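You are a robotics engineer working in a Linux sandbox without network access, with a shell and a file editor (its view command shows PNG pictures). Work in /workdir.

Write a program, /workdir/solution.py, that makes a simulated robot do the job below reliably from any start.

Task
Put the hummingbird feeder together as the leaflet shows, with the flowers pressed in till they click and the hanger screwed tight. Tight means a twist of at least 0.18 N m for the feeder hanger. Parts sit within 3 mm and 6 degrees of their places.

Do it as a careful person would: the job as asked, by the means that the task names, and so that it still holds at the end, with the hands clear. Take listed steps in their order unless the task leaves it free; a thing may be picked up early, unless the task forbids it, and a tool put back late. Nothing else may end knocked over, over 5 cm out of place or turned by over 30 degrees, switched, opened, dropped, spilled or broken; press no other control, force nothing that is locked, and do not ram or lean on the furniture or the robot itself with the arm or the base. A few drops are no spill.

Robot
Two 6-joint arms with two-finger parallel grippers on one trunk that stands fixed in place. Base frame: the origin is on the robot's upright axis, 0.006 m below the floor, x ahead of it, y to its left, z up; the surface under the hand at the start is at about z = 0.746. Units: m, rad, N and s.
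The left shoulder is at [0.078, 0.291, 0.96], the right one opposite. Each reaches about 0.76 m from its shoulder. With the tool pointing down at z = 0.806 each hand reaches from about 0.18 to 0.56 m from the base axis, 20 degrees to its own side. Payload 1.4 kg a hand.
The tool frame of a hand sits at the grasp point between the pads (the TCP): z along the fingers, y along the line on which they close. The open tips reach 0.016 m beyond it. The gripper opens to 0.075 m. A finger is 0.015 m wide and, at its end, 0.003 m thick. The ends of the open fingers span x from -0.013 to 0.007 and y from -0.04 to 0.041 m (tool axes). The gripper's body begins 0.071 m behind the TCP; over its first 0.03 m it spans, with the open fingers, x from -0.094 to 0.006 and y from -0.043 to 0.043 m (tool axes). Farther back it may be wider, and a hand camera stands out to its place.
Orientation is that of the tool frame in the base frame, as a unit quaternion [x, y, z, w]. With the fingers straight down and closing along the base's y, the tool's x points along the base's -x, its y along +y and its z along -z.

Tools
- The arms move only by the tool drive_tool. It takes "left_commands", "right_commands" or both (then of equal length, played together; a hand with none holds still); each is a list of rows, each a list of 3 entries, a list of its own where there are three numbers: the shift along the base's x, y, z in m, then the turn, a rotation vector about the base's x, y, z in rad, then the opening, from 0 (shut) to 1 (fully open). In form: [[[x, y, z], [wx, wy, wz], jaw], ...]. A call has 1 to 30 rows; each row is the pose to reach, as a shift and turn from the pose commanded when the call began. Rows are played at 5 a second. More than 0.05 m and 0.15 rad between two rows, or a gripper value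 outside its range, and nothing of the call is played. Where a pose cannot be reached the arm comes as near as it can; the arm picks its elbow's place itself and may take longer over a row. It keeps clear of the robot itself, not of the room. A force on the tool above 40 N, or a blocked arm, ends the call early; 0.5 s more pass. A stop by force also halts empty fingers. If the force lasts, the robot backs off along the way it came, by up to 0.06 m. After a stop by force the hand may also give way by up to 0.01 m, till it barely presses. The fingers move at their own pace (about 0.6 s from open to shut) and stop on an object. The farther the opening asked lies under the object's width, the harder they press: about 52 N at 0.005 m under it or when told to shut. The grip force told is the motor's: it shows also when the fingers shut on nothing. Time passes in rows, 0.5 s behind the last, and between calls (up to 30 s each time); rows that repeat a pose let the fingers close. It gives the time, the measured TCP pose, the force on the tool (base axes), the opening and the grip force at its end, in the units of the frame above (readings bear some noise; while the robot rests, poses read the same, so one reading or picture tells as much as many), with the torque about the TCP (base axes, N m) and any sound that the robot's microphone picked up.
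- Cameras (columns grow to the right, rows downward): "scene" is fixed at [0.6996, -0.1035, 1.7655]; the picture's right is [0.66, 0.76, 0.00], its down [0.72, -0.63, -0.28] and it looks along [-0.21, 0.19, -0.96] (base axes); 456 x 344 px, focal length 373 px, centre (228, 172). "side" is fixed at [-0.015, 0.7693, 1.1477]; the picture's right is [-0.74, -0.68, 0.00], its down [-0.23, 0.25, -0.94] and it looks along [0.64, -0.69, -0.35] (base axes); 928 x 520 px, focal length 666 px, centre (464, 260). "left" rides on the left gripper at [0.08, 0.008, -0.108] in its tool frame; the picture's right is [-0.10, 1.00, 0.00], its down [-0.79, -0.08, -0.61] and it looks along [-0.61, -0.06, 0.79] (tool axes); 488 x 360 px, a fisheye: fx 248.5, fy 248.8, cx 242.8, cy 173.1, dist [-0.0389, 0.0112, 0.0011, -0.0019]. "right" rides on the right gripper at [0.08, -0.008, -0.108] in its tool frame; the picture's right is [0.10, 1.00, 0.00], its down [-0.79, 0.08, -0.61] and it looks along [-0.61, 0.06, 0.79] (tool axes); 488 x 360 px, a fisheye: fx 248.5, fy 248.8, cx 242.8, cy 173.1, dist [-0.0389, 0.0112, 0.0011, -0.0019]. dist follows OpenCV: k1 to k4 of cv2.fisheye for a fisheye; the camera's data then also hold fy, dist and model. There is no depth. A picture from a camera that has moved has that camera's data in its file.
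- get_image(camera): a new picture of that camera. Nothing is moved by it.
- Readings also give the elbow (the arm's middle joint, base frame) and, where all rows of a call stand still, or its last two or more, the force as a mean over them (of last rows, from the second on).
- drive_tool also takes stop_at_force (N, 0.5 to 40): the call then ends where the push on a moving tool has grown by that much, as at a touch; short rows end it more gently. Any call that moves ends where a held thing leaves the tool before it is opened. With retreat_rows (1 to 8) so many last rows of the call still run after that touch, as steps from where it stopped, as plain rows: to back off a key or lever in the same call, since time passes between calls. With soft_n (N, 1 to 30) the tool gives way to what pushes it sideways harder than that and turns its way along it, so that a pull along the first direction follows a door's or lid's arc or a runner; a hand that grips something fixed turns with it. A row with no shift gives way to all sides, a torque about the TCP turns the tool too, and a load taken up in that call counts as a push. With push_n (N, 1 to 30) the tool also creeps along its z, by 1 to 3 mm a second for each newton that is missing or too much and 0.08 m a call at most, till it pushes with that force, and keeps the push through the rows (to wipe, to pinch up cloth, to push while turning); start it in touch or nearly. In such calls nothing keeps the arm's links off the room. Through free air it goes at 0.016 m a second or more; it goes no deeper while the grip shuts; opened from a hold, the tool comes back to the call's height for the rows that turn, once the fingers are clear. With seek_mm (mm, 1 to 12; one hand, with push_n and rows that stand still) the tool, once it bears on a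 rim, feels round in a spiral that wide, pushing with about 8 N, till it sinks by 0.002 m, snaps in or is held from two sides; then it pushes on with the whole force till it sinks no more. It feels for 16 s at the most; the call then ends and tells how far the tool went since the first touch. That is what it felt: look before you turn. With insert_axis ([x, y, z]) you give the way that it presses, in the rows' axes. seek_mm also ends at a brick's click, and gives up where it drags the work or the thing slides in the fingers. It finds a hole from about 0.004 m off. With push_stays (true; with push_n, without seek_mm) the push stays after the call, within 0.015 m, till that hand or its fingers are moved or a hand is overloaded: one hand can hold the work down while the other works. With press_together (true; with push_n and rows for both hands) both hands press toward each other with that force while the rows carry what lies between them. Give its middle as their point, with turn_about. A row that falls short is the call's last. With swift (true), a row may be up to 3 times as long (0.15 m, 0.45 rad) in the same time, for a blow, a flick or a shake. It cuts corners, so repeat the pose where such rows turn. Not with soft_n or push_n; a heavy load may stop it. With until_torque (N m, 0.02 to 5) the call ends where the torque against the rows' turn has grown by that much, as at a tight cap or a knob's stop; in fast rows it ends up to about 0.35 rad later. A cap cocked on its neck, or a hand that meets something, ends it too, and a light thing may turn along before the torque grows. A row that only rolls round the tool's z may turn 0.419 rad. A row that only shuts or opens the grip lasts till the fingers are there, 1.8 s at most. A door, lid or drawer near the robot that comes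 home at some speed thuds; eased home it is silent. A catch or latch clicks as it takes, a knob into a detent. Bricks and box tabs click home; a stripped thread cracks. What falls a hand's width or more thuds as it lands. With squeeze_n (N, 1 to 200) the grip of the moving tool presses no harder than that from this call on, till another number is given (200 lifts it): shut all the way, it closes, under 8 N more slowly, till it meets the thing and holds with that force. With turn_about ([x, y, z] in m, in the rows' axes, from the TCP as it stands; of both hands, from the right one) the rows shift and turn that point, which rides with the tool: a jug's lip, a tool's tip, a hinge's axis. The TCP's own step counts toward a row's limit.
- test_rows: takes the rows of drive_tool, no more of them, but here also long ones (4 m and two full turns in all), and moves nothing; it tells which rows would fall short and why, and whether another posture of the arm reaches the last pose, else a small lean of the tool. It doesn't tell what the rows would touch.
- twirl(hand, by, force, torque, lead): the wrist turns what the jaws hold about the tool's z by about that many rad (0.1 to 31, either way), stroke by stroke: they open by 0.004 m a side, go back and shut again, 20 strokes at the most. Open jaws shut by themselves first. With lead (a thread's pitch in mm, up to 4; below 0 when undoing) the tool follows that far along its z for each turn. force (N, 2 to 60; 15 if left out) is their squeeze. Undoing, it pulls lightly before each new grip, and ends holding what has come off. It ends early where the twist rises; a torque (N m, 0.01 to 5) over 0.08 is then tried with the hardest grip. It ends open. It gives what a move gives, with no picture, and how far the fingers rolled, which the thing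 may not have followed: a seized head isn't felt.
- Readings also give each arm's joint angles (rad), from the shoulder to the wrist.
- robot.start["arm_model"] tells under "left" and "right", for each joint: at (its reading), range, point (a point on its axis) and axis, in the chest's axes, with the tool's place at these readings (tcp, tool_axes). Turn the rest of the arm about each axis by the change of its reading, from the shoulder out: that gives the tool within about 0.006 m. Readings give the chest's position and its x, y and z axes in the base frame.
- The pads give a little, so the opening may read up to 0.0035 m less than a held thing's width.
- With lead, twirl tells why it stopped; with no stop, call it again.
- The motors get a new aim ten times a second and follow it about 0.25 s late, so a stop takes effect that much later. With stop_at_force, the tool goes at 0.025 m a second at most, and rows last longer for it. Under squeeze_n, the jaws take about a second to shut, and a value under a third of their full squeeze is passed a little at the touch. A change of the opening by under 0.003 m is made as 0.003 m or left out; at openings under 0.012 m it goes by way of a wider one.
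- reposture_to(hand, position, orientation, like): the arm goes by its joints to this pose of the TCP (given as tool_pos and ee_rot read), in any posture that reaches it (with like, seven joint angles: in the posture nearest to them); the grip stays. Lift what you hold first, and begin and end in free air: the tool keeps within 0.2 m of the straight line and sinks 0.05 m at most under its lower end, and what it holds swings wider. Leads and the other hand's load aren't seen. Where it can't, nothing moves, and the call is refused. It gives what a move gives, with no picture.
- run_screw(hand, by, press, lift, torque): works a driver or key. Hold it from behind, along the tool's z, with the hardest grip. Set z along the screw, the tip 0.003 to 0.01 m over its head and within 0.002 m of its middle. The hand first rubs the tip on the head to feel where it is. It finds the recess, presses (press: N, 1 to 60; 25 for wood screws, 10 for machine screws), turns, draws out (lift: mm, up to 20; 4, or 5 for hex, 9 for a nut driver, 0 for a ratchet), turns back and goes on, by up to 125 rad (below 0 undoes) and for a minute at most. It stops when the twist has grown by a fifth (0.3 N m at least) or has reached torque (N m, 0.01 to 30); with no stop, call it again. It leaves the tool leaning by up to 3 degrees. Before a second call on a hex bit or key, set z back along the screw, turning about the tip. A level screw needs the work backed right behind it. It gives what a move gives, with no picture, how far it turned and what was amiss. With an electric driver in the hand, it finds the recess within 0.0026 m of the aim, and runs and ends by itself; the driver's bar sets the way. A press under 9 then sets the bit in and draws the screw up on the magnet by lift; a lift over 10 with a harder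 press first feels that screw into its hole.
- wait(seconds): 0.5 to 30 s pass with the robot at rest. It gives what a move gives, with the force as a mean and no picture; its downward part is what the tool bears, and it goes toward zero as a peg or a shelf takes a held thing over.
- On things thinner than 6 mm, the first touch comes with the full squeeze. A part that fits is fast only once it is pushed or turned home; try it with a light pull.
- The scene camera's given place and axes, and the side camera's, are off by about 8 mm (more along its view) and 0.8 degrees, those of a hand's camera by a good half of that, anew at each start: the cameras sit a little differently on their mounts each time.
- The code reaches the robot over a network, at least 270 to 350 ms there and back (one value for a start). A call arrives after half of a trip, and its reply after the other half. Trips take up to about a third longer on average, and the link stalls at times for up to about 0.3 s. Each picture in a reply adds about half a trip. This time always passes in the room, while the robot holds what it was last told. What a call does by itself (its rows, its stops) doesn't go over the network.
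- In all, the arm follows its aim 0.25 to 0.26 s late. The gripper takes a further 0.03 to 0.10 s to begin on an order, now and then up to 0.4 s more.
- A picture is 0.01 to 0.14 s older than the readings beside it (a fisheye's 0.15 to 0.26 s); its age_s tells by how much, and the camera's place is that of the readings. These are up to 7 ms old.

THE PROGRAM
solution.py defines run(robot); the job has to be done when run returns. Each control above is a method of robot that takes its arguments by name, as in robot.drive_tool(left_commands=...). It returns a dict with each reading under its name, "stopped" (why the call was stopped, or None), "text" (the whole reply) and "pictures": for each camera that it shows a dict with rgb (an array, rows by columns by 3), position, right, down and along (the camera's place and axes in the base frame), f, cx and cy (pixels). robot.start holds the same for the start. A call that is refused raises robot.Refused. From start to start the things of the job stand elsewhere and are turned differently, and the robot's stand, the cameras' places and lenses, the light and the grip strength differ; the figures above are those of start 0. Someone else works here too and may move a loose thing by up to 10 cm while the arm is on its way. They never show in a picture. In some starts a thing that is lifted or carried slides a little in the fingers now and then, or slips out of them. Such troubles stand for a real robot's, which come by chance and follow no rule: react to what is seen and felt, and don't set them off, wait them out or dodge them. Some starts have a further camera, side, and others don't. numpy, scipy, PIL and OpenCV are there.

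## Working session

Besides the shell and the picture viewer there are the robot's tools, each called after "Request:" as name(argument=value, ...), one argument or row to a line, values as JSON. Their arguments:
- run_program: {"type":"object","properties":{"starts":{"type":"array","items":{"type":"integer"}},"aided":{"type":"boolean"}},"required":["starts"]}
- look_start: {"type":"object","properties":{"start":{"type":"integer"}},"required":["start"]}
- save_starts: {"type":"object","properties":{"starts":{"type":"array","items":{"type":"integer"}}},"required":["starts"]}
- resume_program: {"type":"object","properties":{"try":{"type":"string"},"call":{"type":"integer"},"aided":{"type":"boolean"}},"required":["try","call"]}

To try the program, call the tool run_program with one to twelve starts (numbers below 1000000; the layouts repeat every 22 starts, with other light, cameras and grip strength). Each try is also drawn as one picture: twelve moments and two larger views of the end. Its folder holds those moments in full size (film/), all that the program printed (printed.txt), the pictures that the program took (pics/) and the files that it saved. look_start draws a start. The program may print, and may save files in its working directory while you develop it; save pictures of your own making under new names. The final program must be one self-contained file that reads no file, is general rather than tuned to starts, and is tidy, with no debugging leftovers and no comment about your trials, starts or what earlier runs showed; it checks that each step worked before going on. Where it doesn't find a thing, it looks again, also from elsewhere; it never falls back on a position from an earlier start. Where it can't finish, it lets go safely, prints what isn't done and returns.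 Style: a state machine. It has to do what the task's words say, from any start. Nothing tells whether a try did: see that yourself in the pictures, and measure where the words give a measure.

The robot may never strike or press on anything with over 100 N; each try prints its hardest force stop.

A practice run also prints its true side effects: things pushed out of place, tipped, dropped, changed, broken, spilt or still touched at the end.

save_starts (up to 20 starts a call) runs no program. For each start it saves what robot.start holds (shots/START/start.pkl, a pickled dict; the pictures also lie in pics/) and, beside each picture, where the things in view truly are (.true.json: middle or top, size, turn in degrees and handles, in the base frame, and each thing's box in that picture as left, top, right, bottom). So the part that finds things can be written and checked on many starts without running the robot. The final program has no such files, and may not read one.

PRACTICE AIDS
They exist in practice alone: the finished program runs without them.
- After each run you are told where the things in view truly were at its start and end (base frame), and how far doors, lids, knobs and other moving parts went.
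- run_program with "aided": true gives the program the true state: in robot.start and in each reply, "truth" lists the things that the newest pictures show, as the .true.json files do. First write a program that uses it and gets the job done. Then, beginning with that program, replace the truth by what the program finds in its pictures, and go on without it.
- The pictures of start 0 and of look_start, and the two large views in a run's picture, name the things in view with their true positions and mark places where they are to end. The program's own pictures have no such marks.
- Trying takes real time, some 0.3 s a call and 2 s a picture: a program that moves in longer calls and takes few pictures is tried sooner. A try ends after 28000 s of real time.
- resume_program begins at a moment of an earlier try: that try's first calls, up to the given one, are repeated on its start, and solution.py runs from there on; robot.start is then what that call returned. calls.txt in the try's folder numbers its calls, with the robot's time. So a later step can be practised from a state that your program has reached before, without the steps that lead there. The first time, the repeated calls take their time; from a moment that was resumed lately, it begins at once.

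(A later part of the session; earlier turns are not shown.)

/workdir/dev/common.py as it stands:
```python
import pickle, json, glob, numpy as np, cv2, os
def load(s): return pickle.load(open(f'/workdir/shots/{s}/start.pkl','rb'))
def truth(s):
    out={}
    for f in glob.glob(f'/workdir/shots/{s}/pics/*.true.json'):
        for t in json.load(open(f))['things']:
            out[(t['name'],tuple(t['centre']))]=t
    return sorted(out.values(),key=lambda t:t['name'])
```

View /workdir/dev/a.png

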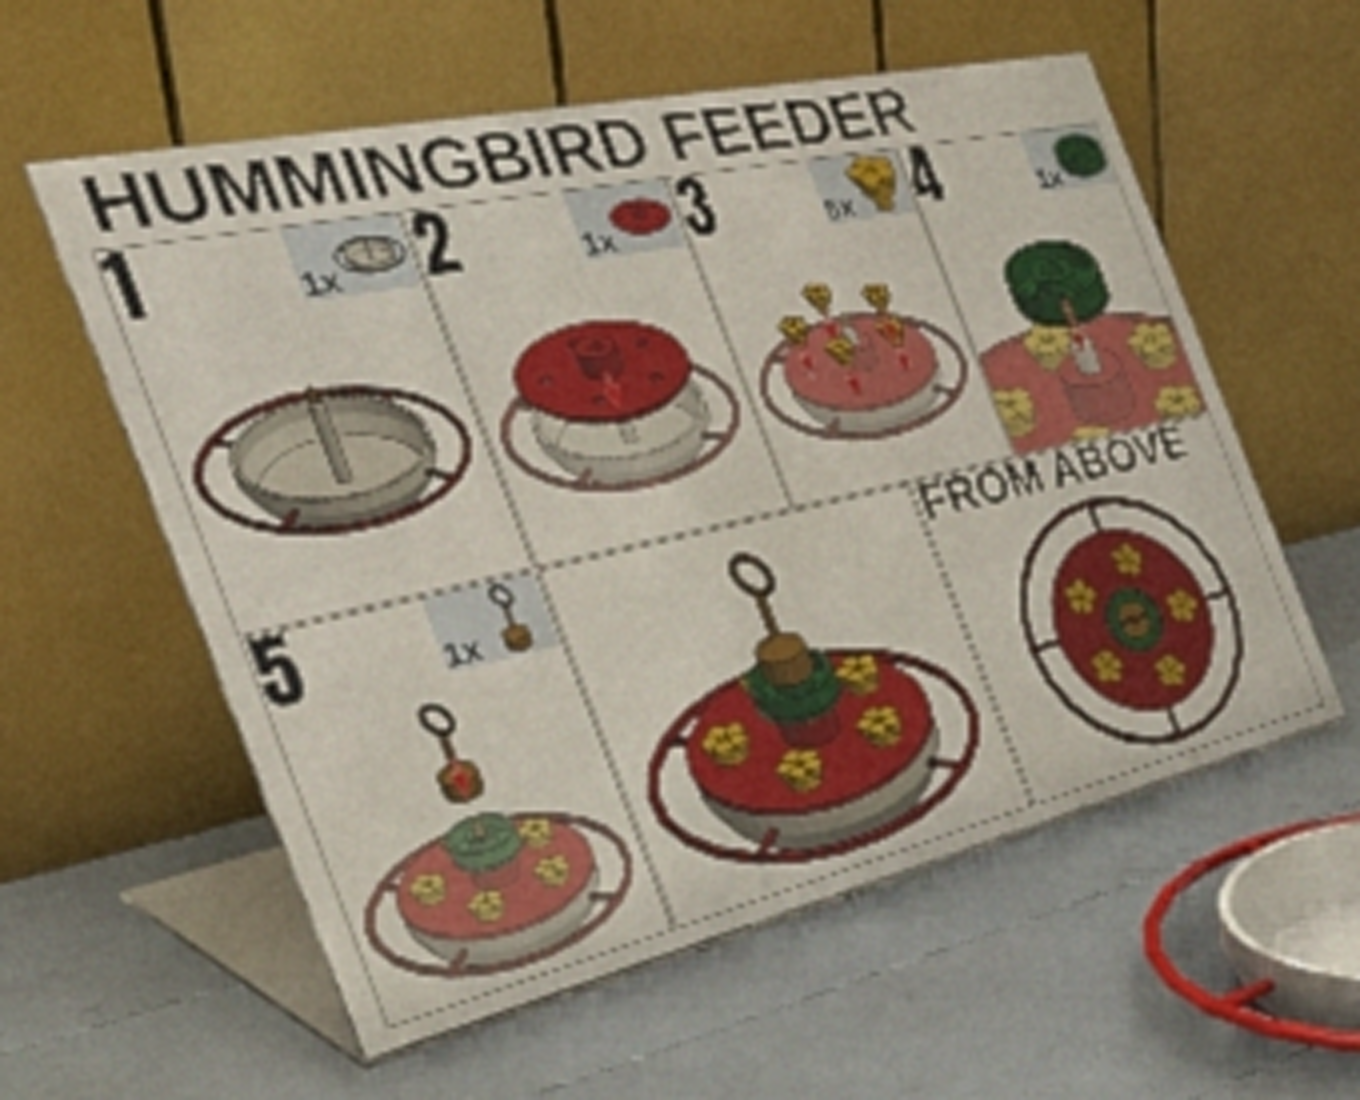

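View /workdir/dev/b.png

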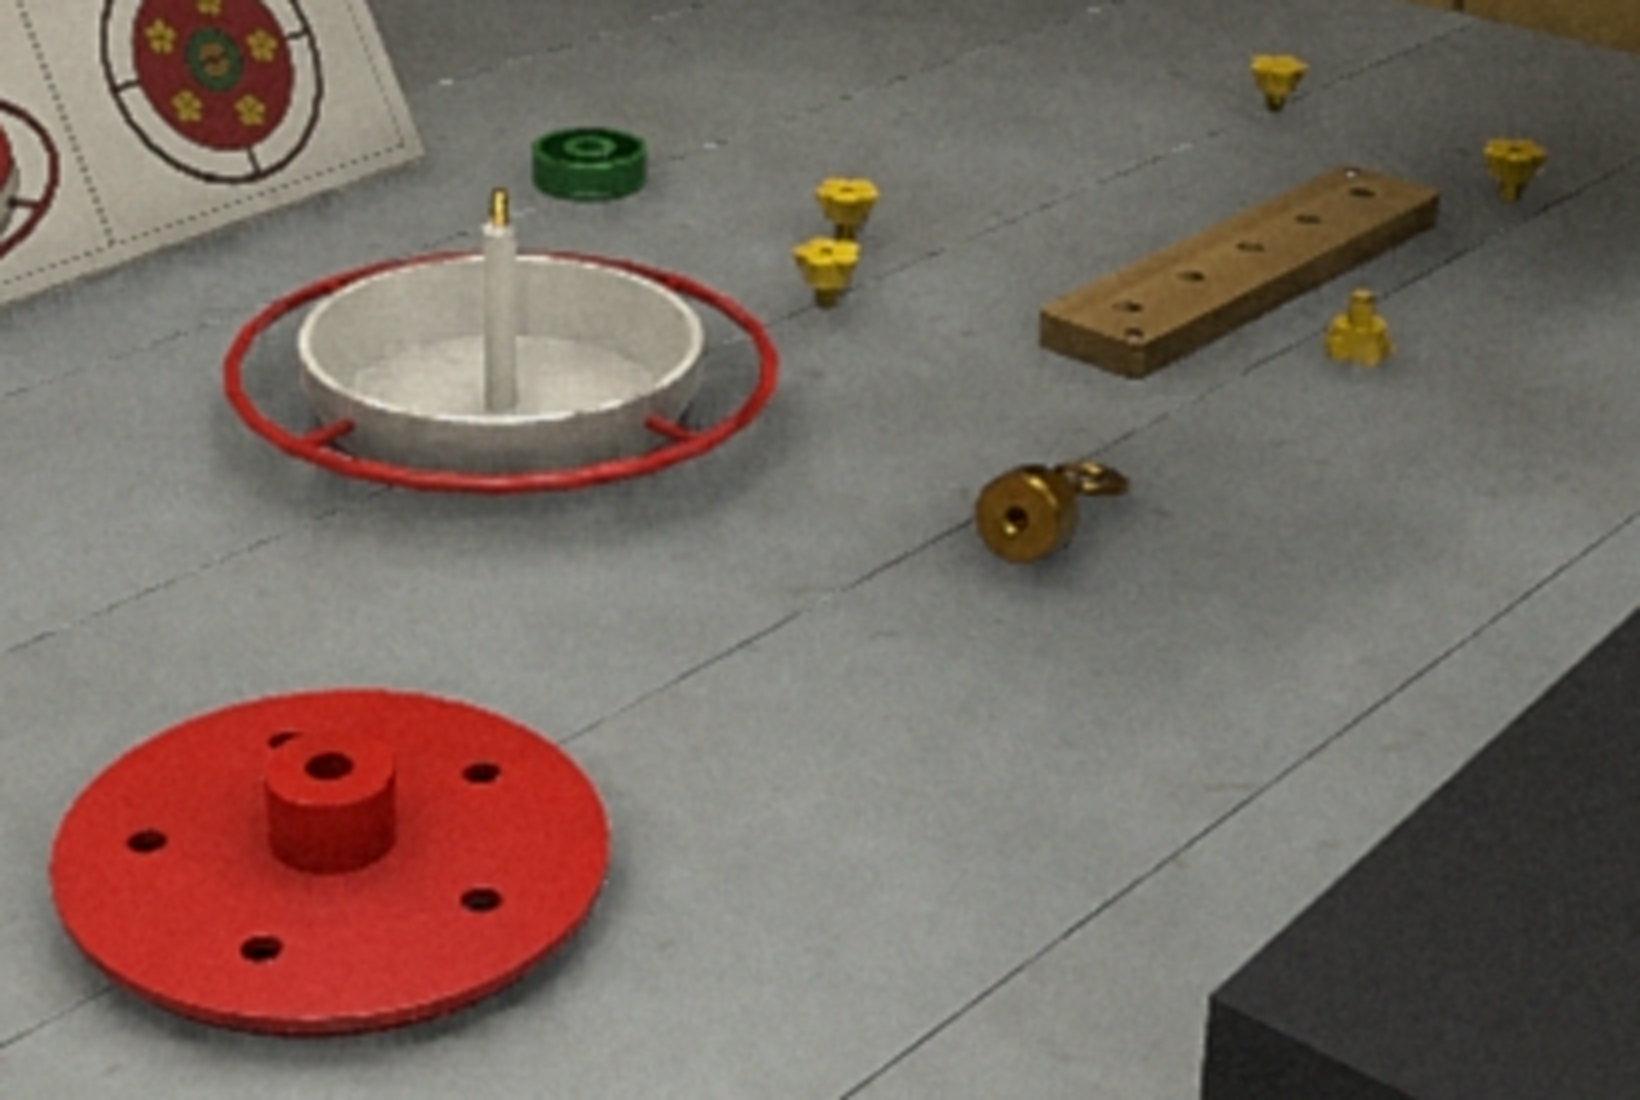

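```bash
cd /workdir/dev; python3 -c "
from common import *
def sheet(cam,ss,cols,name,size):
    ims=[]
    for s in ss:
        d=load(s)
        im=d['pictures'][cam]['rgb'][...,::-1].copy()
        im=cv2.resize(im,size,interpolation=cv2.INTER_AREA)
        cv2.putText(im,str(s),(5,20),0,0.7,(0,255,255),2); ims.append(im)
    while len(ims)%cols: ims.append(ims[0]*0)
    cv2.imwrite(name,np.vstack([np.hstack(ims[i:i+cols]) for i in range(0,len(ims),cols)]))
sheet('scene',range(12),4,'a.png',(456,344))
sheet('scene',range(12,24),4,'b.png',(456,344))
for s in range(40):
    d=load(s)
    print(s,[(c,p['rgb'].shape[:2],p['f'],p['position'].round(2).tolist()) for c,p in d['pictures'].items() if c in('scene','side')], d['pictures']['left']['f'],d['pictures']['left']['cx'],d['pictures']['left']['rgb'].shape[:2])
"
```

```text
0 [('scene', (344, 456), 373.2, [0.7, -0.1, 1.77]), ('side', (520, 928), 665.5, [-0.02, 0.77, 1.15])] 248.5 242.8 (360, 488)
1 [('scene', (344, 456), 303.8, [0.32, -0.25, 1.77]), ('side', (520, 928), 712.3, [0.51, 0.91, 1.07])] 248.5 242.8 (360, 488)
2 [('scene', (344, 456), 383.0, [0.29, 0.13, 1.78]), ('side', (520, 928), 714.3, [0.43, 0.81, 1.16])] 248.5 242.8 (360, 488)
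3 [('scene', (344, 456), 364.8, [0.26, 0.2, 1.78]), ('side', (520, 928), 714.3, [0.01, 1.21, 1.16])] 248.5 242.8 (360, 488)
4 [('scene', (344, 456), 472.6, [0.76, 0.18, 2.19]), ('side', (520, 928), 574.7, [0.18, 0.8, 1.3])] 248.5 242.8 (360, 488)
5 [('scene', (344, 456), 444.8, [0.58, -0.05, 1.81]), ('side', (520, 928), 714.3, [-0.07, 0.86, 1.07])] 248.5 242.8 (360, 488)
6 [('scene', (344, 456), 369.5, [0.71, -0.04, 1.79]), ('side', (520, 928), 714.3, [0.23, 1.04, 1.14])] 248.5 242.8 (360, 488)
7 [('scene', (344, 456), 345.2, [0.34, 0.08, 1.87]), ('side', (520, 928), 714.3, [0.19, 0.95, 1.13])] 248.5 242.8 (360, 488)
8 [('scene', (344, 456), 389.2, [0.29, -0.31, 1.72]), ('side', (520, 928), 714.3, [0.08, 0.65, 1.07])] 248.5 242.8 (360, 488)
9 [('scene', (344, 456), 382.7, [0.18, -0.27, 1.84]), ('side', (520, 928), 714.3, [-0.3, 1.05, 1.41])] 248.5 242.8 (360, 488)
10 [('scene', (344, 456), 379.0, [0.24, 0.17, 1.74]), ('side', (520, 928), 711.2, [0.36, 0.96, 1.16])] 248.5 242.8 (360, 488)
11 [('scene', (344, 456), 420.2, [0.21, 0.08, 1.79]), ('side', (520, 928), 681.3, [0.27, 0.87, 1.09])] 248.5 242.8 (360, 488)
12 [('scene', (344, 456), 354.3, [1.02, 0.43, 1.57]), ('side', (520, 928), 714.3, [-0.42, 0.95, 1.22])] 248.5 242.8 (360, 488)
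13 [('scene', (344, 456), 472.6, [0.19, 0.94, 1.77]), ('side', (520, 928), 714.3, [-0.07, 1.48, 1.59])] 248.5 242.8 (360, 488)
14 [('scene', (344, 456), 397.7, [0.34, 0.24, 1.77]), ('side', (520, 928), 714.3, [0.12, 0.85, 1.26])] 248.5 242.8 (360, 488)
15 [('scene', (344, 456), 371.7, [0.34, -0.26, 1.73]), ('side', (520, 928), 714.3, [0.05, 0.82, 1.12])] 248.5 242.8 (360, 488)
16 [('scene', (344, 456), 372.0, [0.28, 0.2, 1.73]), ('side', (520, 928), 697.7, [0.14, 0.76, 1.24])] 248.5 242.8 (360, 488)
17 [('scene', (344, 456), 472.6, [0.12, -0.04, 2.16]), ('side', (520, 928), 696.7, [0.1, 0.94, 1.22])] 248.5 242.8 (360, 488)
18 [('scene', (344, 456), 310.1, [0.61, 0.08, 1.81]), ('side', (520, 928), 714.3, [0.05, 0.81, 1.05])] 248.5 242.8 (360, 488)
19 [('scene', (344, 456), 379.1, [0.32, 0.24, 1.79]), ('side', (520, 928), 714.3, [0.1, 1.24, 1.12])] 248.5 242.8 (360, 488)
20 [('scene', (344, 456), 323.4, [0.36, -0.07, 1.81]), ('side', (520, 928), 714.3, [-0.25, 1.06, 1.31])] 248.5 242.8 (360, 488)
21 [('scene', (344, 456), 370.9, [0.58, -0.04, 1.85]), ('side', (520, 928), 714.3, [0.05, 0.94, 1.1])] 248.5 242.8 (360, 488)
22 [('scene', (344, 456), 327.0, [0.65, 0.31, 1.76]), ('side', (520, 928), 618.9, [0.33, 0.88, 1.27])] 248.5 242.8 (360, 488)
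23 [('scene', (344, 456), 347.3, [0.71, 0.14, 1.78]), ('side', (520, 928), 714.3, [0.03, 0.77, 1.24])] 248.5 242.8 (360, 488)
24 [('scene', (344, 456), 462.2, [0.1, -0.2, 2.09]), ('side', (520, 928), 686.3, [0.44, 0.76, 1.19])] 248.5 242.8 (360, 488)
25 [('scene', (344, 456), 454.8, [0.26, 0.28, 1.83]), ('side', (520, 928), 614.7, [0.59, 0.89, 1.3])] 248.5 242.8 (360, 488)
26 [('scene', (344, 456), 471.6, [0.42, 0.06, 1.87]), ('side', (520, 928), 625.1, [0.11, 0.81, 1.19])] 248.5 242.8 (360, 488)
27 [('scene', (344, 456), 472.6, [0.85, 0.06, 2.11]), ('side', (520, 928), 714.3, [0.1, 0.89, 1.25])] 248.5 242.8 (360, 488)
28 [('scene', (344, 456), 379.9, [0.26, 0.45, 1.8]), ('side', (520, 928), 714.3, [-0.04, 0.95, 1.08])] 248.5 242.8 (360, 488)
29 [('scene', (344, 456), 396.4, [0.33, 0.21, 1.85]), ('side', (520, 928), 714.3, [-0.03, 1.24, 1.2])] 248.5 242.8 (360, 488)
30 [('scene', (344, 456), 421.1, [0.32, 0.12, 1.75]), ('side', (520, 928), 701.4, [0.26, 0.7, 1.21])] 248.5 242.8 (360, 488)
31 [('scene', (344, 456), 416.7, [0.71, -0.15, 1.79]), ('side', (520, 928), 714.3, [0.09, 0.93, 1.19])] 248.5 242.8 (360, 488)
32 [('scene', (344, 456), 380.3, [0.26, 0.17, 1.74]), ('side', (520, 928), 714.3, [0.12, 0.91, 1.14])] 248.5 242.8 (360, 488)
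33 [('scene', (344, 456), 366.3, [0.25, -0.38, 1.78]), ('side', (520, 928), 714.3, [0.04, 0.81, 1.06])] 248.5 242.8 (360, 488)
34 [('scene', (344, 456), 336.0, [0.07, 0.65, 1.82]), ('side', (520, 928), 714.3, [-0.47, 0.92, 1.12])] 248.5 242.8 (360, 488)
35 [('scene', (344, 456), 416.0, [0.15, 0.02, 1.78]), ('side', (520, 928), 714.3, [0.2, 1.21, 1.36])] 248.5 242.8 (360, 488)
36 [('scene', (344, 456), 314.9, [0.71, 0.3, 1.72]), ('side', (520, 928), 714.3, [0.22, 0.94, 1.11])] 248.5 242.8 (360, 488)
37 [('scene', (344, 456), 333.8, [0.69, -0.01, 1.78]), ('side', (520, 928), 714.3, [0.09, 0.84, 1.12])] 248.5 242.8 (360, 488)
38 [('scene', (344, 456), 442.5, [0.29, 0.05, 1.78]), ('side', (520, 928), 714.3, [0.19, 0.88, 1.05])] 248.5 242.8 (360, 488)
39 [('scene', (344, 456), 472.6, [0.06, -0.03, 2.13]), ('side', (520, 928), 692.2, [0.16, 0.96, 1.21])] 248.5 242.8 (360, 488)
```

View /workdir/dev/a.png

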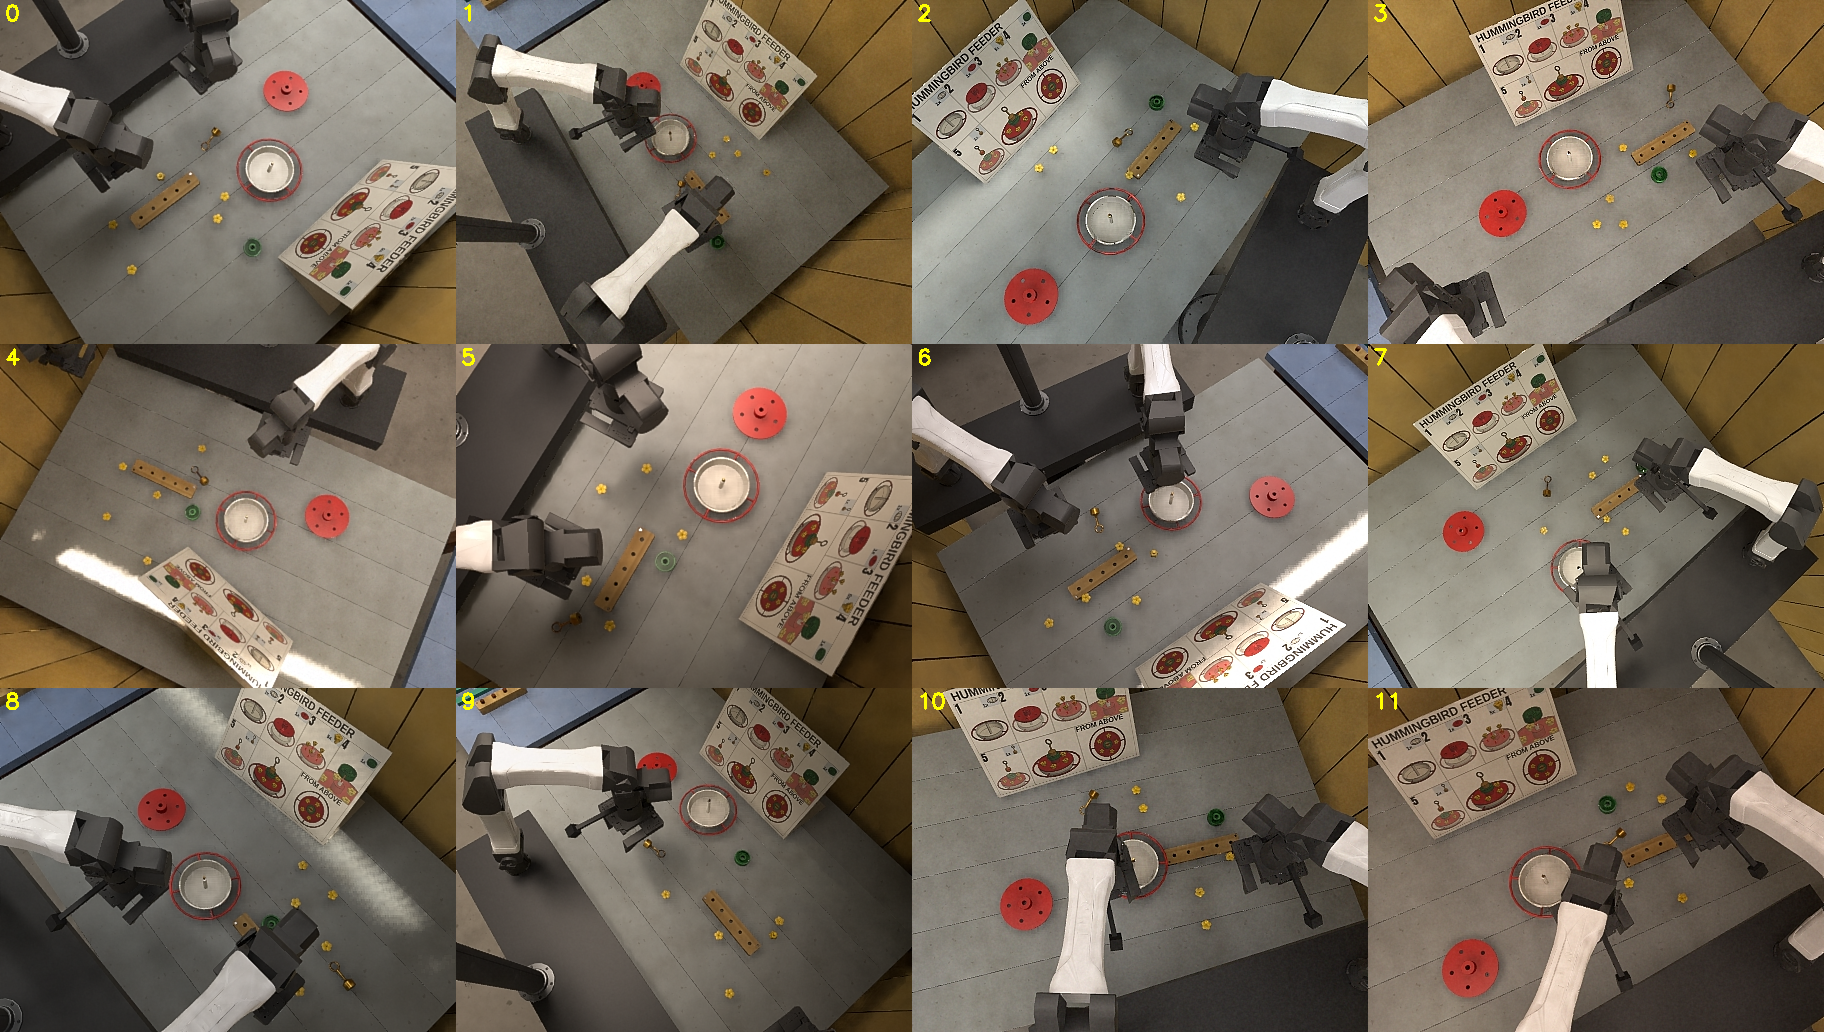

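View /workdir/dev/b.png

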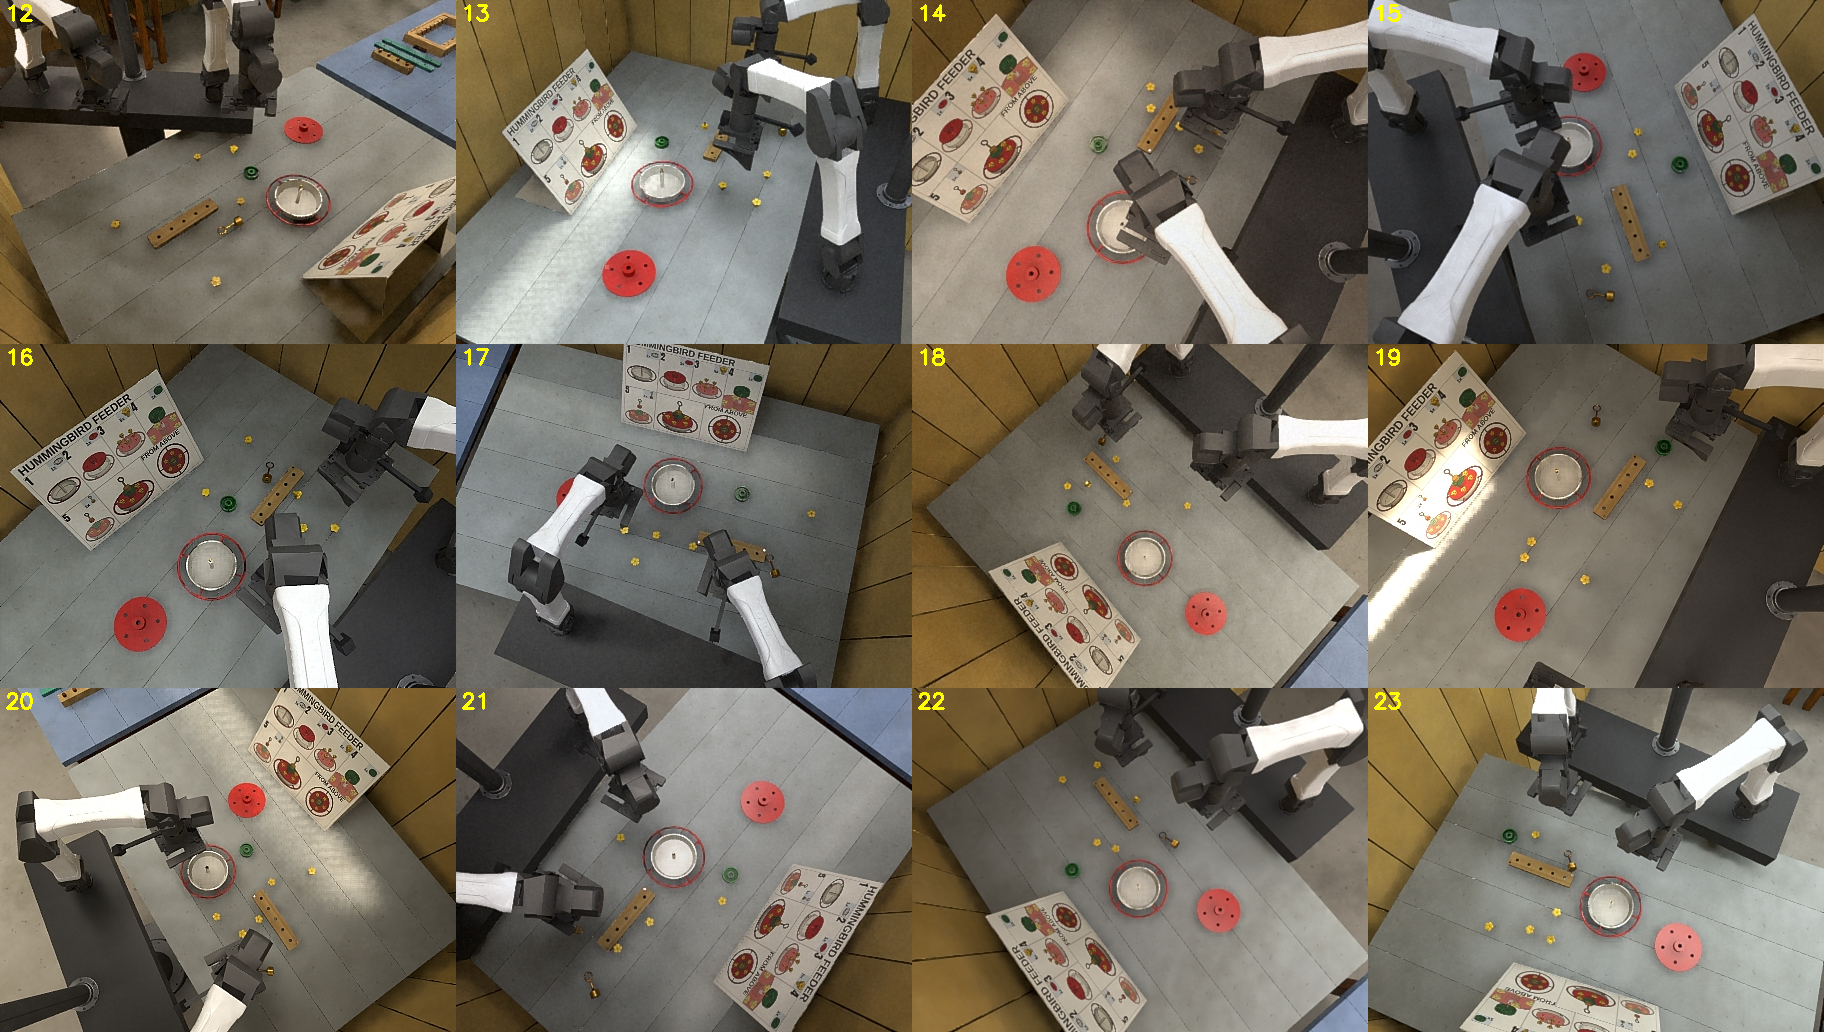

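```bash
cd /workdir/dev; python3 -c "
from common import *
d=load(5)
a=d['pictures']['left']['rgb'][...,::-1]; b=load(12)['pictures']['right']['rgb'][...,::-1]
cv2.imwrite('a.png',cv2.resize(np.hstack([a,b]),None,fx=2,fy=2,interpolation=cv2.INTER_CUBIC))
im=load(1)['pictures']['side']['rgb'][...,::-1]
cv2.imwrite('b.png',cv2.resize((255*(im/255.)**0.6).astype(np.uint8),None,fx=1.6,fy=1.6,interpolation=cv2.INTER_CUBIC))
from scipy.spatial.transform import Rotation as Ro
np.set_printoptions(precision=4,suppress=True)
for s in (0,5):
  for h in ('left','right'):
    m=load(s)['arm_model'][h]
    q=np.array([0,0,0,np.pi/2,0,np.pi/2,0])
    R=np.eye(3);t=np.zeros(3)
    for i in range(7):
        ax=np.array(m['axis'][i]); p=np.array(m['point'][i])
        if i==2: continue
        print(h,i,R@p+t,R@ax)
        Ri=Ro.from_rotvec(ax/np.linalg.norm(ax)*(q[i]-m['at'][i])).as_matrix()
        t=t+R@(p-Ri@p); R=R@Ri
    print(R@m['tcp']+t, (R@np.array(m['tool_axes']).T).T.ravel())
"
```

```text
left 0 [ 0.06    0.3    -0.0409] [ 0.  0. -1.]
left 1 [ 0.08  0.3  -0.  ] [0. 1. 0.]
left 3 [0.08  0.3   0.264] [0. 1. 0.]
left 4 [0.325  0.3    0.3239] [0. 1. 0.]
left 5 [0.399  0.3    0.3634] [ 0.0002 -0.      1.    ]
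left 6 [0.4343 0.3    0.3239] [-1.      0.      0.0002]
[0.5652 0.3    0.2799] [-0.0002 -0.     -1.      0.      1.      0.      1.     -0.     -0.0002]
right 0 [ 0.06   -0.3    -0.0409] [0. 0. 1.]
right 1 [ 0.08   -0.2999  0.    ] [-0.  1.  0.]
right 3 [ 0.08   -0.2999  0.264 ] [-0.  1. -0.]
right 4 [ 0.325 -0.3    0.324] [-0.  1. -0.]
right 5 [ 0.399  -0.3     0.3635] [ 0.0001 -0.0001 -1.    ]
right 6 [ 0.4343 -0.2999  0.324 ] [ 1.     -0.0001  0.0001]
[ 0.5653 -0.3     0.28  ] [ 0.0001  0.0001 -1.      0.0001  1.      0.0001  1.     -0.0001  0.0001]
left 0 [ 0.06    0.3    -0.0409] [ 0.  0. -1.]
left 1 [0.08 0.3  0.  ] [0.     1.0001 0.    ]
left 3 [0.08   0.2999 0.264 ] [0.     1.0001 0.    ]
left 4 [0.325 0.3   0.324] [0.     1.0001 0.    ]
left 5 [0.399  0.3    0.3635] [ 0.     -0.      1.0001]
left 6 [0.4343 0.2999 0.324 ] [-1. -0. -0.]
[0.5653 0.2999 0.28  ] [ 0.  0. -1. -0.  1.  0.  1.  0.  0.]
right 0 [ 0.06   -0.3    -0.0409] [0. 0. 1.]
right 1 [ 0.08   -0.2999  0.    ] [-0.0001  1.      0.    ]
right 3 [ 0.08  -0.3    0.264] [-0.0001  1.      0.    ]
right 4 [ 0.325  -0.2999  0.3239] [-0.0001  1.      0.    ]
right 5 [ 0.399  -0.3     0.3634] [-0.0002 -0.     -1.    ]
right 6 [ 0.4343 -0.3     0.324 ] [ 1.      0.0002 -0.0002]
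[ 0.5653 -0.3     0.2799] [-0.0002  0.0001 -1.     -0.0002  1.      0.      1.      0.0002 -0.0002]
```

View /workdir/dev/a.png

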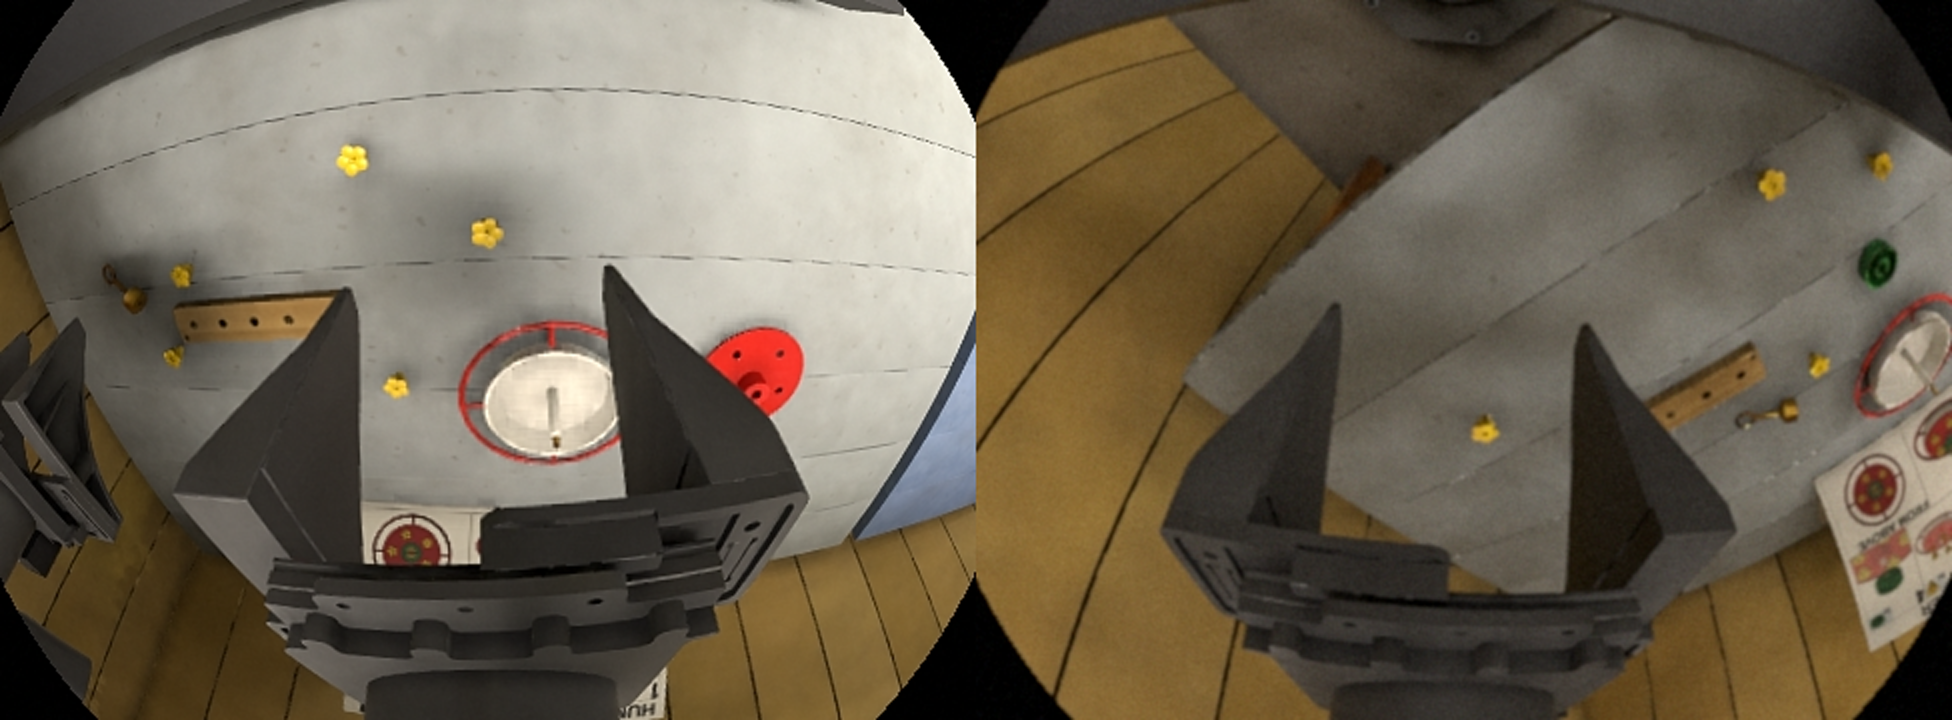

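View /workdir/dev/b.png

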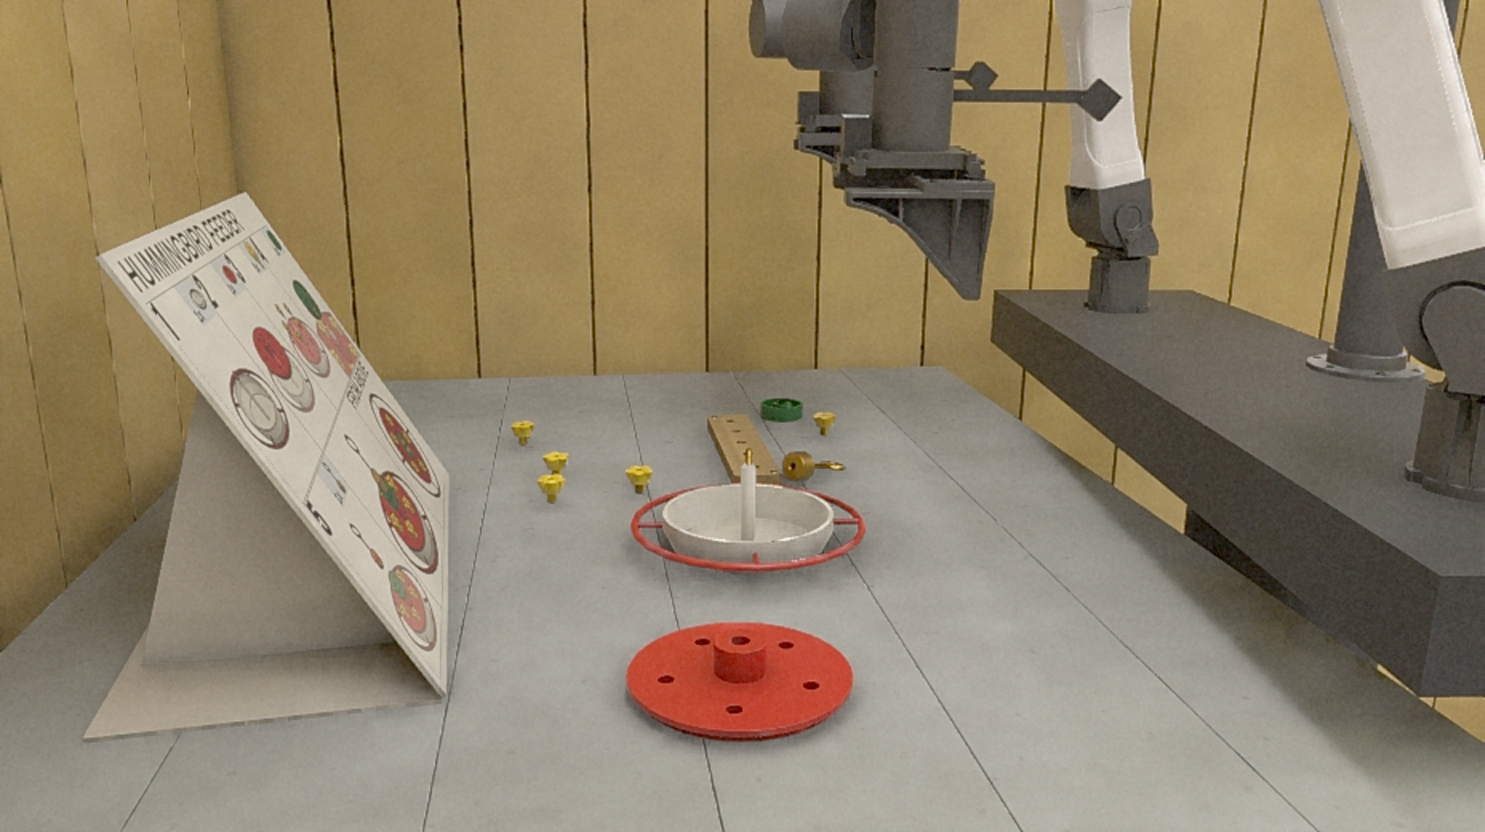

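```bash
cd /workdir; cat > dev/x_base.py <<'E'
import pickle, time
import numpy as np, cv2
from scipy.spatial.transform import Rotation as Rot
np.set_printoptions(precision=4, suppress=True, linewidth=160)
def rv(v): return Rot.from_rotvec(np.asarray(v,float)).as_matrix()
def lg(R): return Rot.from_matrix(R).as_rotvec()
DOWN=np.diag([-1.,1,-1])
def ori(yaw,tilt=0,roll=0):
    return rv([0,0,np.radians(yaw)])@rv([0,-np.radians(tilt),0])@rv([np.radians(roll),0,0])@DOWN
class X:
    def __init__(s,robot):
        s.r=robot; s.last=robot.start; s.jaw={h:1.0 if robot.start[h+'_grasp_force']<2 else 0. for h in('left','right')}; s.log=[]
    def pose(s,h): return np.array(s.last[h+'_tool_pos']),Rot.from_quat(s.last[h+'_ee_rot']).as_matrix()
    def rec(s,tag,r,**k):
        s.log.append(dict(tag=tag,reply=r,last={a:b for a,b in s.last.items() if a!='pictures'},**k))
    def drive(s,h,rows,**k):
        t=time.time()
        s.last=s.r.drive_tool(**{h+'_commands':[[list(map(float,a)),list(map(float,b)),float(c)] for a,b,c in rows]},**k)
        s.rec('drive',s.last,h=h,rows=rows,wall=time.time()-t)
        return s.last
    def rel(s,h,d,w=(0,0,0),jaw=None,step=0.04,hold=0,**k):
        d=np.asarray(d,float);w=np.asarray(w,float)
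        if jaw is not None: s.jaw[h]=jaw
        n=int(max(np.linalg.norm(d)/step,np.linalg.norm(w)/0.14))+1
        return s.drive(h,[(d*min(i,n)/n,w*min(i,n)/n,s.jaw[h]) for i in range(1,n+1+hold)],**k)
    def go(s,h,p,R,**k):
        p0,R0=s.pose(h)
        r=s.rel(h,np.array(p)-p0,lg(R@R0.T),**k)
        p1,R1=s.pose(h)
        print('go',h,np.array(p),'err mm',((p1-p)*1e3).round(1),'deg',np.degrees(lg(R1@R.T)).round(1),'F',r[h+'_wrist_force'],r['stopped'])
        return r
    def pic(s,c,**k):
        t=time.time(); r=s.r.get_image(camera=c); s.rec('pic',r,cam=c,wall=time.time()-t,**k); return r
    def save(s): pickle.dump(s.log,open('log.pkl','wb'))
E
cat dev/x_base.py - > solution.py <<'E'
def run(robot):
    x=X(robot)
    try:
        print([k for k in robot.start])
        r=x.go('left',[0.40,0.36,0.88],ori(0))
        print(r['text']); print([k for k in r], list(r['pictures']))
        r=x.pic('left'); print(r['text']); print([k for k in r], list(r['pictures']))
        r=robot.test_rows(left_commands=[[[0.1*i,0,-0.05],[0,0,0],1] for i in range(1,4)]); print(r)
        for p,R in [([0.41,0.407,0.81],ori(0)),([0.41,0.407,0.82],ori(60,10)),([0.41,0.407,0.82],ori(-50,20)),([0.41,0.407,0.82],ori(10,40)),
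                    ([0.52,0.2,0.88],ori(-10,10)),([0.56,0.196,0.87],ori(-10,35)),([0.384,0.131,0.87],ori(-20,0)),([0.384,0.131,0.80],ori(-20,0)),([0.384,0.131,0.80],ori(-80,0))]:
            x.go('left',p,R); x.pic('left')
        x.go('left',[0.3,0.35,0.95],ori(0))
        for p,R in [([0.377,-0.046,0.85],ori(30)),([0.377,-0.046,0.79],ori(30)),([0.404,-0.225,0.85],ori(10)),([0.404,-0.225,0.79],ori(10)),([0.46,-0.215,0.80],ori(10,20)),([0.49,-0.21,0.81],ori(10,42))]:
            x.go('right',p,R); x.pic('right')
        x.pic('side')
        print([(l['tag'],round(l['wall'],2),l['reply'].get('t')) for l in x.log])
    finally:
        x.save()
E
```

```text
(no output)
```

Request:
run_program(
  starts=[0],
  aided=true,
)

```text
start 0: the program ran to its end; ended at 42 s after 35 calls; force stops 0; side effects: none; picture: runs/003_start0/film.png
truly, at the start (base frame, m): feeder dish middle [0.564, 0.196, 0.787], turned 179.0 degrees; feeder cover middle [0.413, 0.407, 0.762], turned -171.0 degrees; ant guard middle [0.691, 0.015, 0.754], turned 79.0 degrees; feeder flower middle [0.54, 0.05, 0.758], turned 109.0 degrees; feeder flower middle [0.574, -0.005, 0.758], turned 52.0 degrees; feeder flower middle [0.377, -0.046, 0.758], turned -145.0 degrees; feeder flower middle [0.529, -0.257, 0.758], turned 62.0 degrees; feeder flower middle [0.404, -0.225, 0.758], turned -165.0 degrees; feeder hanger middle [0.384, 0.131, 0.756], turned 11.0 degrees
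truly, at the end (base frame, m): feeder dish middle [0.564, 0.196, 0.787], turned 179.0 degrees; feeder cover middle [0.383, 0.335, 0.762], turned -171.0 degrees; ant guard middle [0.691, 0.015, 0.754], turned 79.0 degrees; feeder flower middle [0.54, 0.05, 0.758], turned 109.0 degrees; feeder flower middle [0.574, -0.005, 0.758], turned 52.0 degrees; feeder flower middle [0.377, -0.046, 0.758], turned -145.0 degrees; feeder flower middle [0.529, -0.257, 0.758], turned 62.0 degrees; feeder flower middle [0.404, -0.225, 0.758], turned -165.0 degrees; feeder hanger middle [0.384, 0.131, 0.756], turned 11.0 degrees
 0, 'foot_top_z': [0.746, 0.769]}, {'name': 'feeder hanger', 'centre': [0.384, 0.131, 0.756], 'size': [0.028, 0.028, 0.074], 'yaw': 11.0, 'tilt': 102, 'foot_top_z': [0.734, 0.777]}], 'pictures': {}}
go left [0.41  0.407 0.81 ] err mm [ 0.5 -0.8  1.4] deg [ 0.1 -0.1  0. ] F [-1.6, 0.5, -0.1] None
go left [0.41  0.407 0.82 ] err mm [-0.3  0.  -3.9] deg [-0.2  0.4 -0.5] F [-0.4, -0.2, -0.4] None
go left [0.41  0.407 0.82 ] err mm [0.8 1.5 3. ] deg [-0.5 -0.1  0.5] F [-2.2, -0.4, -0.1] None
go left [0.41  0.407 0.82 ] err mm [-0.6 -0.2 -2.3] deg [-0.1  0.3 -0.3] F [1.9, 1.0, -0.7] None
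go left [0.52 0.2  0.88] err mm [ 1.2 -0.5  2.1] deg [ 0.1 -0.9 -0. ] F [-3.0, 1.0, -0.9] None
go left [0.56  0.196 0.87 ] err mm [-0.7 -0.5 -4. ] deg [-0.2  1.1  0.2] F [2.6, -0.9, -0.6] None
go left [0.384 0.131 0.87 ] err mm [0.5 0.1 3.9] deg [ 0.1 -0.8 -0.1] F [1.6, -0.8, 0.4] None
go left [0.384 0.131 0.8  ] err mm [ 0.3 -1.2  1. ] deg [ 0.   0.  -0.2] F [1.2, -0.6, -0.9] None
go left [0.384 0.131 0.8  ] err mm [-1.   2.9 -3.7] deg [0.3 0.8 0.6] F [1.9, -0.8, -0.9] None
go left [0.3  0.35 0.95] err mm [ 0.3  0.1 -0.1] deg [ 0.5  0.1 -0.8] F [1.5, 0.3, -0.1] None
go right [ 0.377 -0.046  0.85 ] err mm [-0.4 -1.6  0. ] deg [-0.1  0.2 -0.3] F [-0.5, -1.4, 0.9] None
go right [ 0.377 -0.046  0.79 ] err mm [1.  1.8 3.1] deg [ 0.5 -0.4 -0.2] F [-0.2, 0.5, 0.3] None
go right [ 0.404 -0.225  0.85 ] err mm [ 0.7 -0.7 -5.9] deg [-0.3  0.6  0.7] F [1.5, 0.9, -0.3] None
go right [ 0.404 -0.225  0.79 ] err mm [0.4 0.4 5.2] deg [-0.1 -0.5  0.1] F [-1.1, 0.0, 0.2] None
go right [ 0.46  -0.215  0.8  ] err mm [-2.2 -0.3 -4. ] deg [ 0.2  0.6 -0.1] F [1.7, 0.8, 0.0] None
go right [ 0.49 -0.21  0.81] err mm [ 0.2  0.5 -0.9] deg [0.2 0.  0. ] F [1.8, -0.5, -0.5] None
[('drive', 1.1, 2.1), ('pic', 0.7, None), ('drive', 0.88, 4.4), ('pic', 0.74, None), ('drive', 1.36, 7.4), ('pic', 0.9, None), ('drive', 1.88, 11.5), ('pic', 0.68, None), ('drive', 1.33, 14.5), ('pic', 0.79, None), ('drive', 1.34, 17.4), ('pic', 0.64, None), ('drive', 0.96, 19.6), ('pic', 0.71, None), ('drive', 1.08, 21.9), ('pic', 0.65, None), ('drive', 0.7, 23.6), ('pic', 0.62, None), ('drive', 1.34, 26.6), ('pic', 0.74, None), ('drive', 1.57, 29.9), ('drive', 0.87, 31.6), ('pic', 0.72, None), ('drive', 0.68, 33.3), ('pic', 0.61, None), ('drive', 0.97, 35.6), ('pic', 0.61, None), ('drive', 0.68, 37.3), ('pic', 0.66, None),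 ('drive', 0.76, 39.3), ('pic', 0.62, None), ('drive', 0.75, 41.2), ('pic', 0.66, None), ('pic', 0.75, None)]
```

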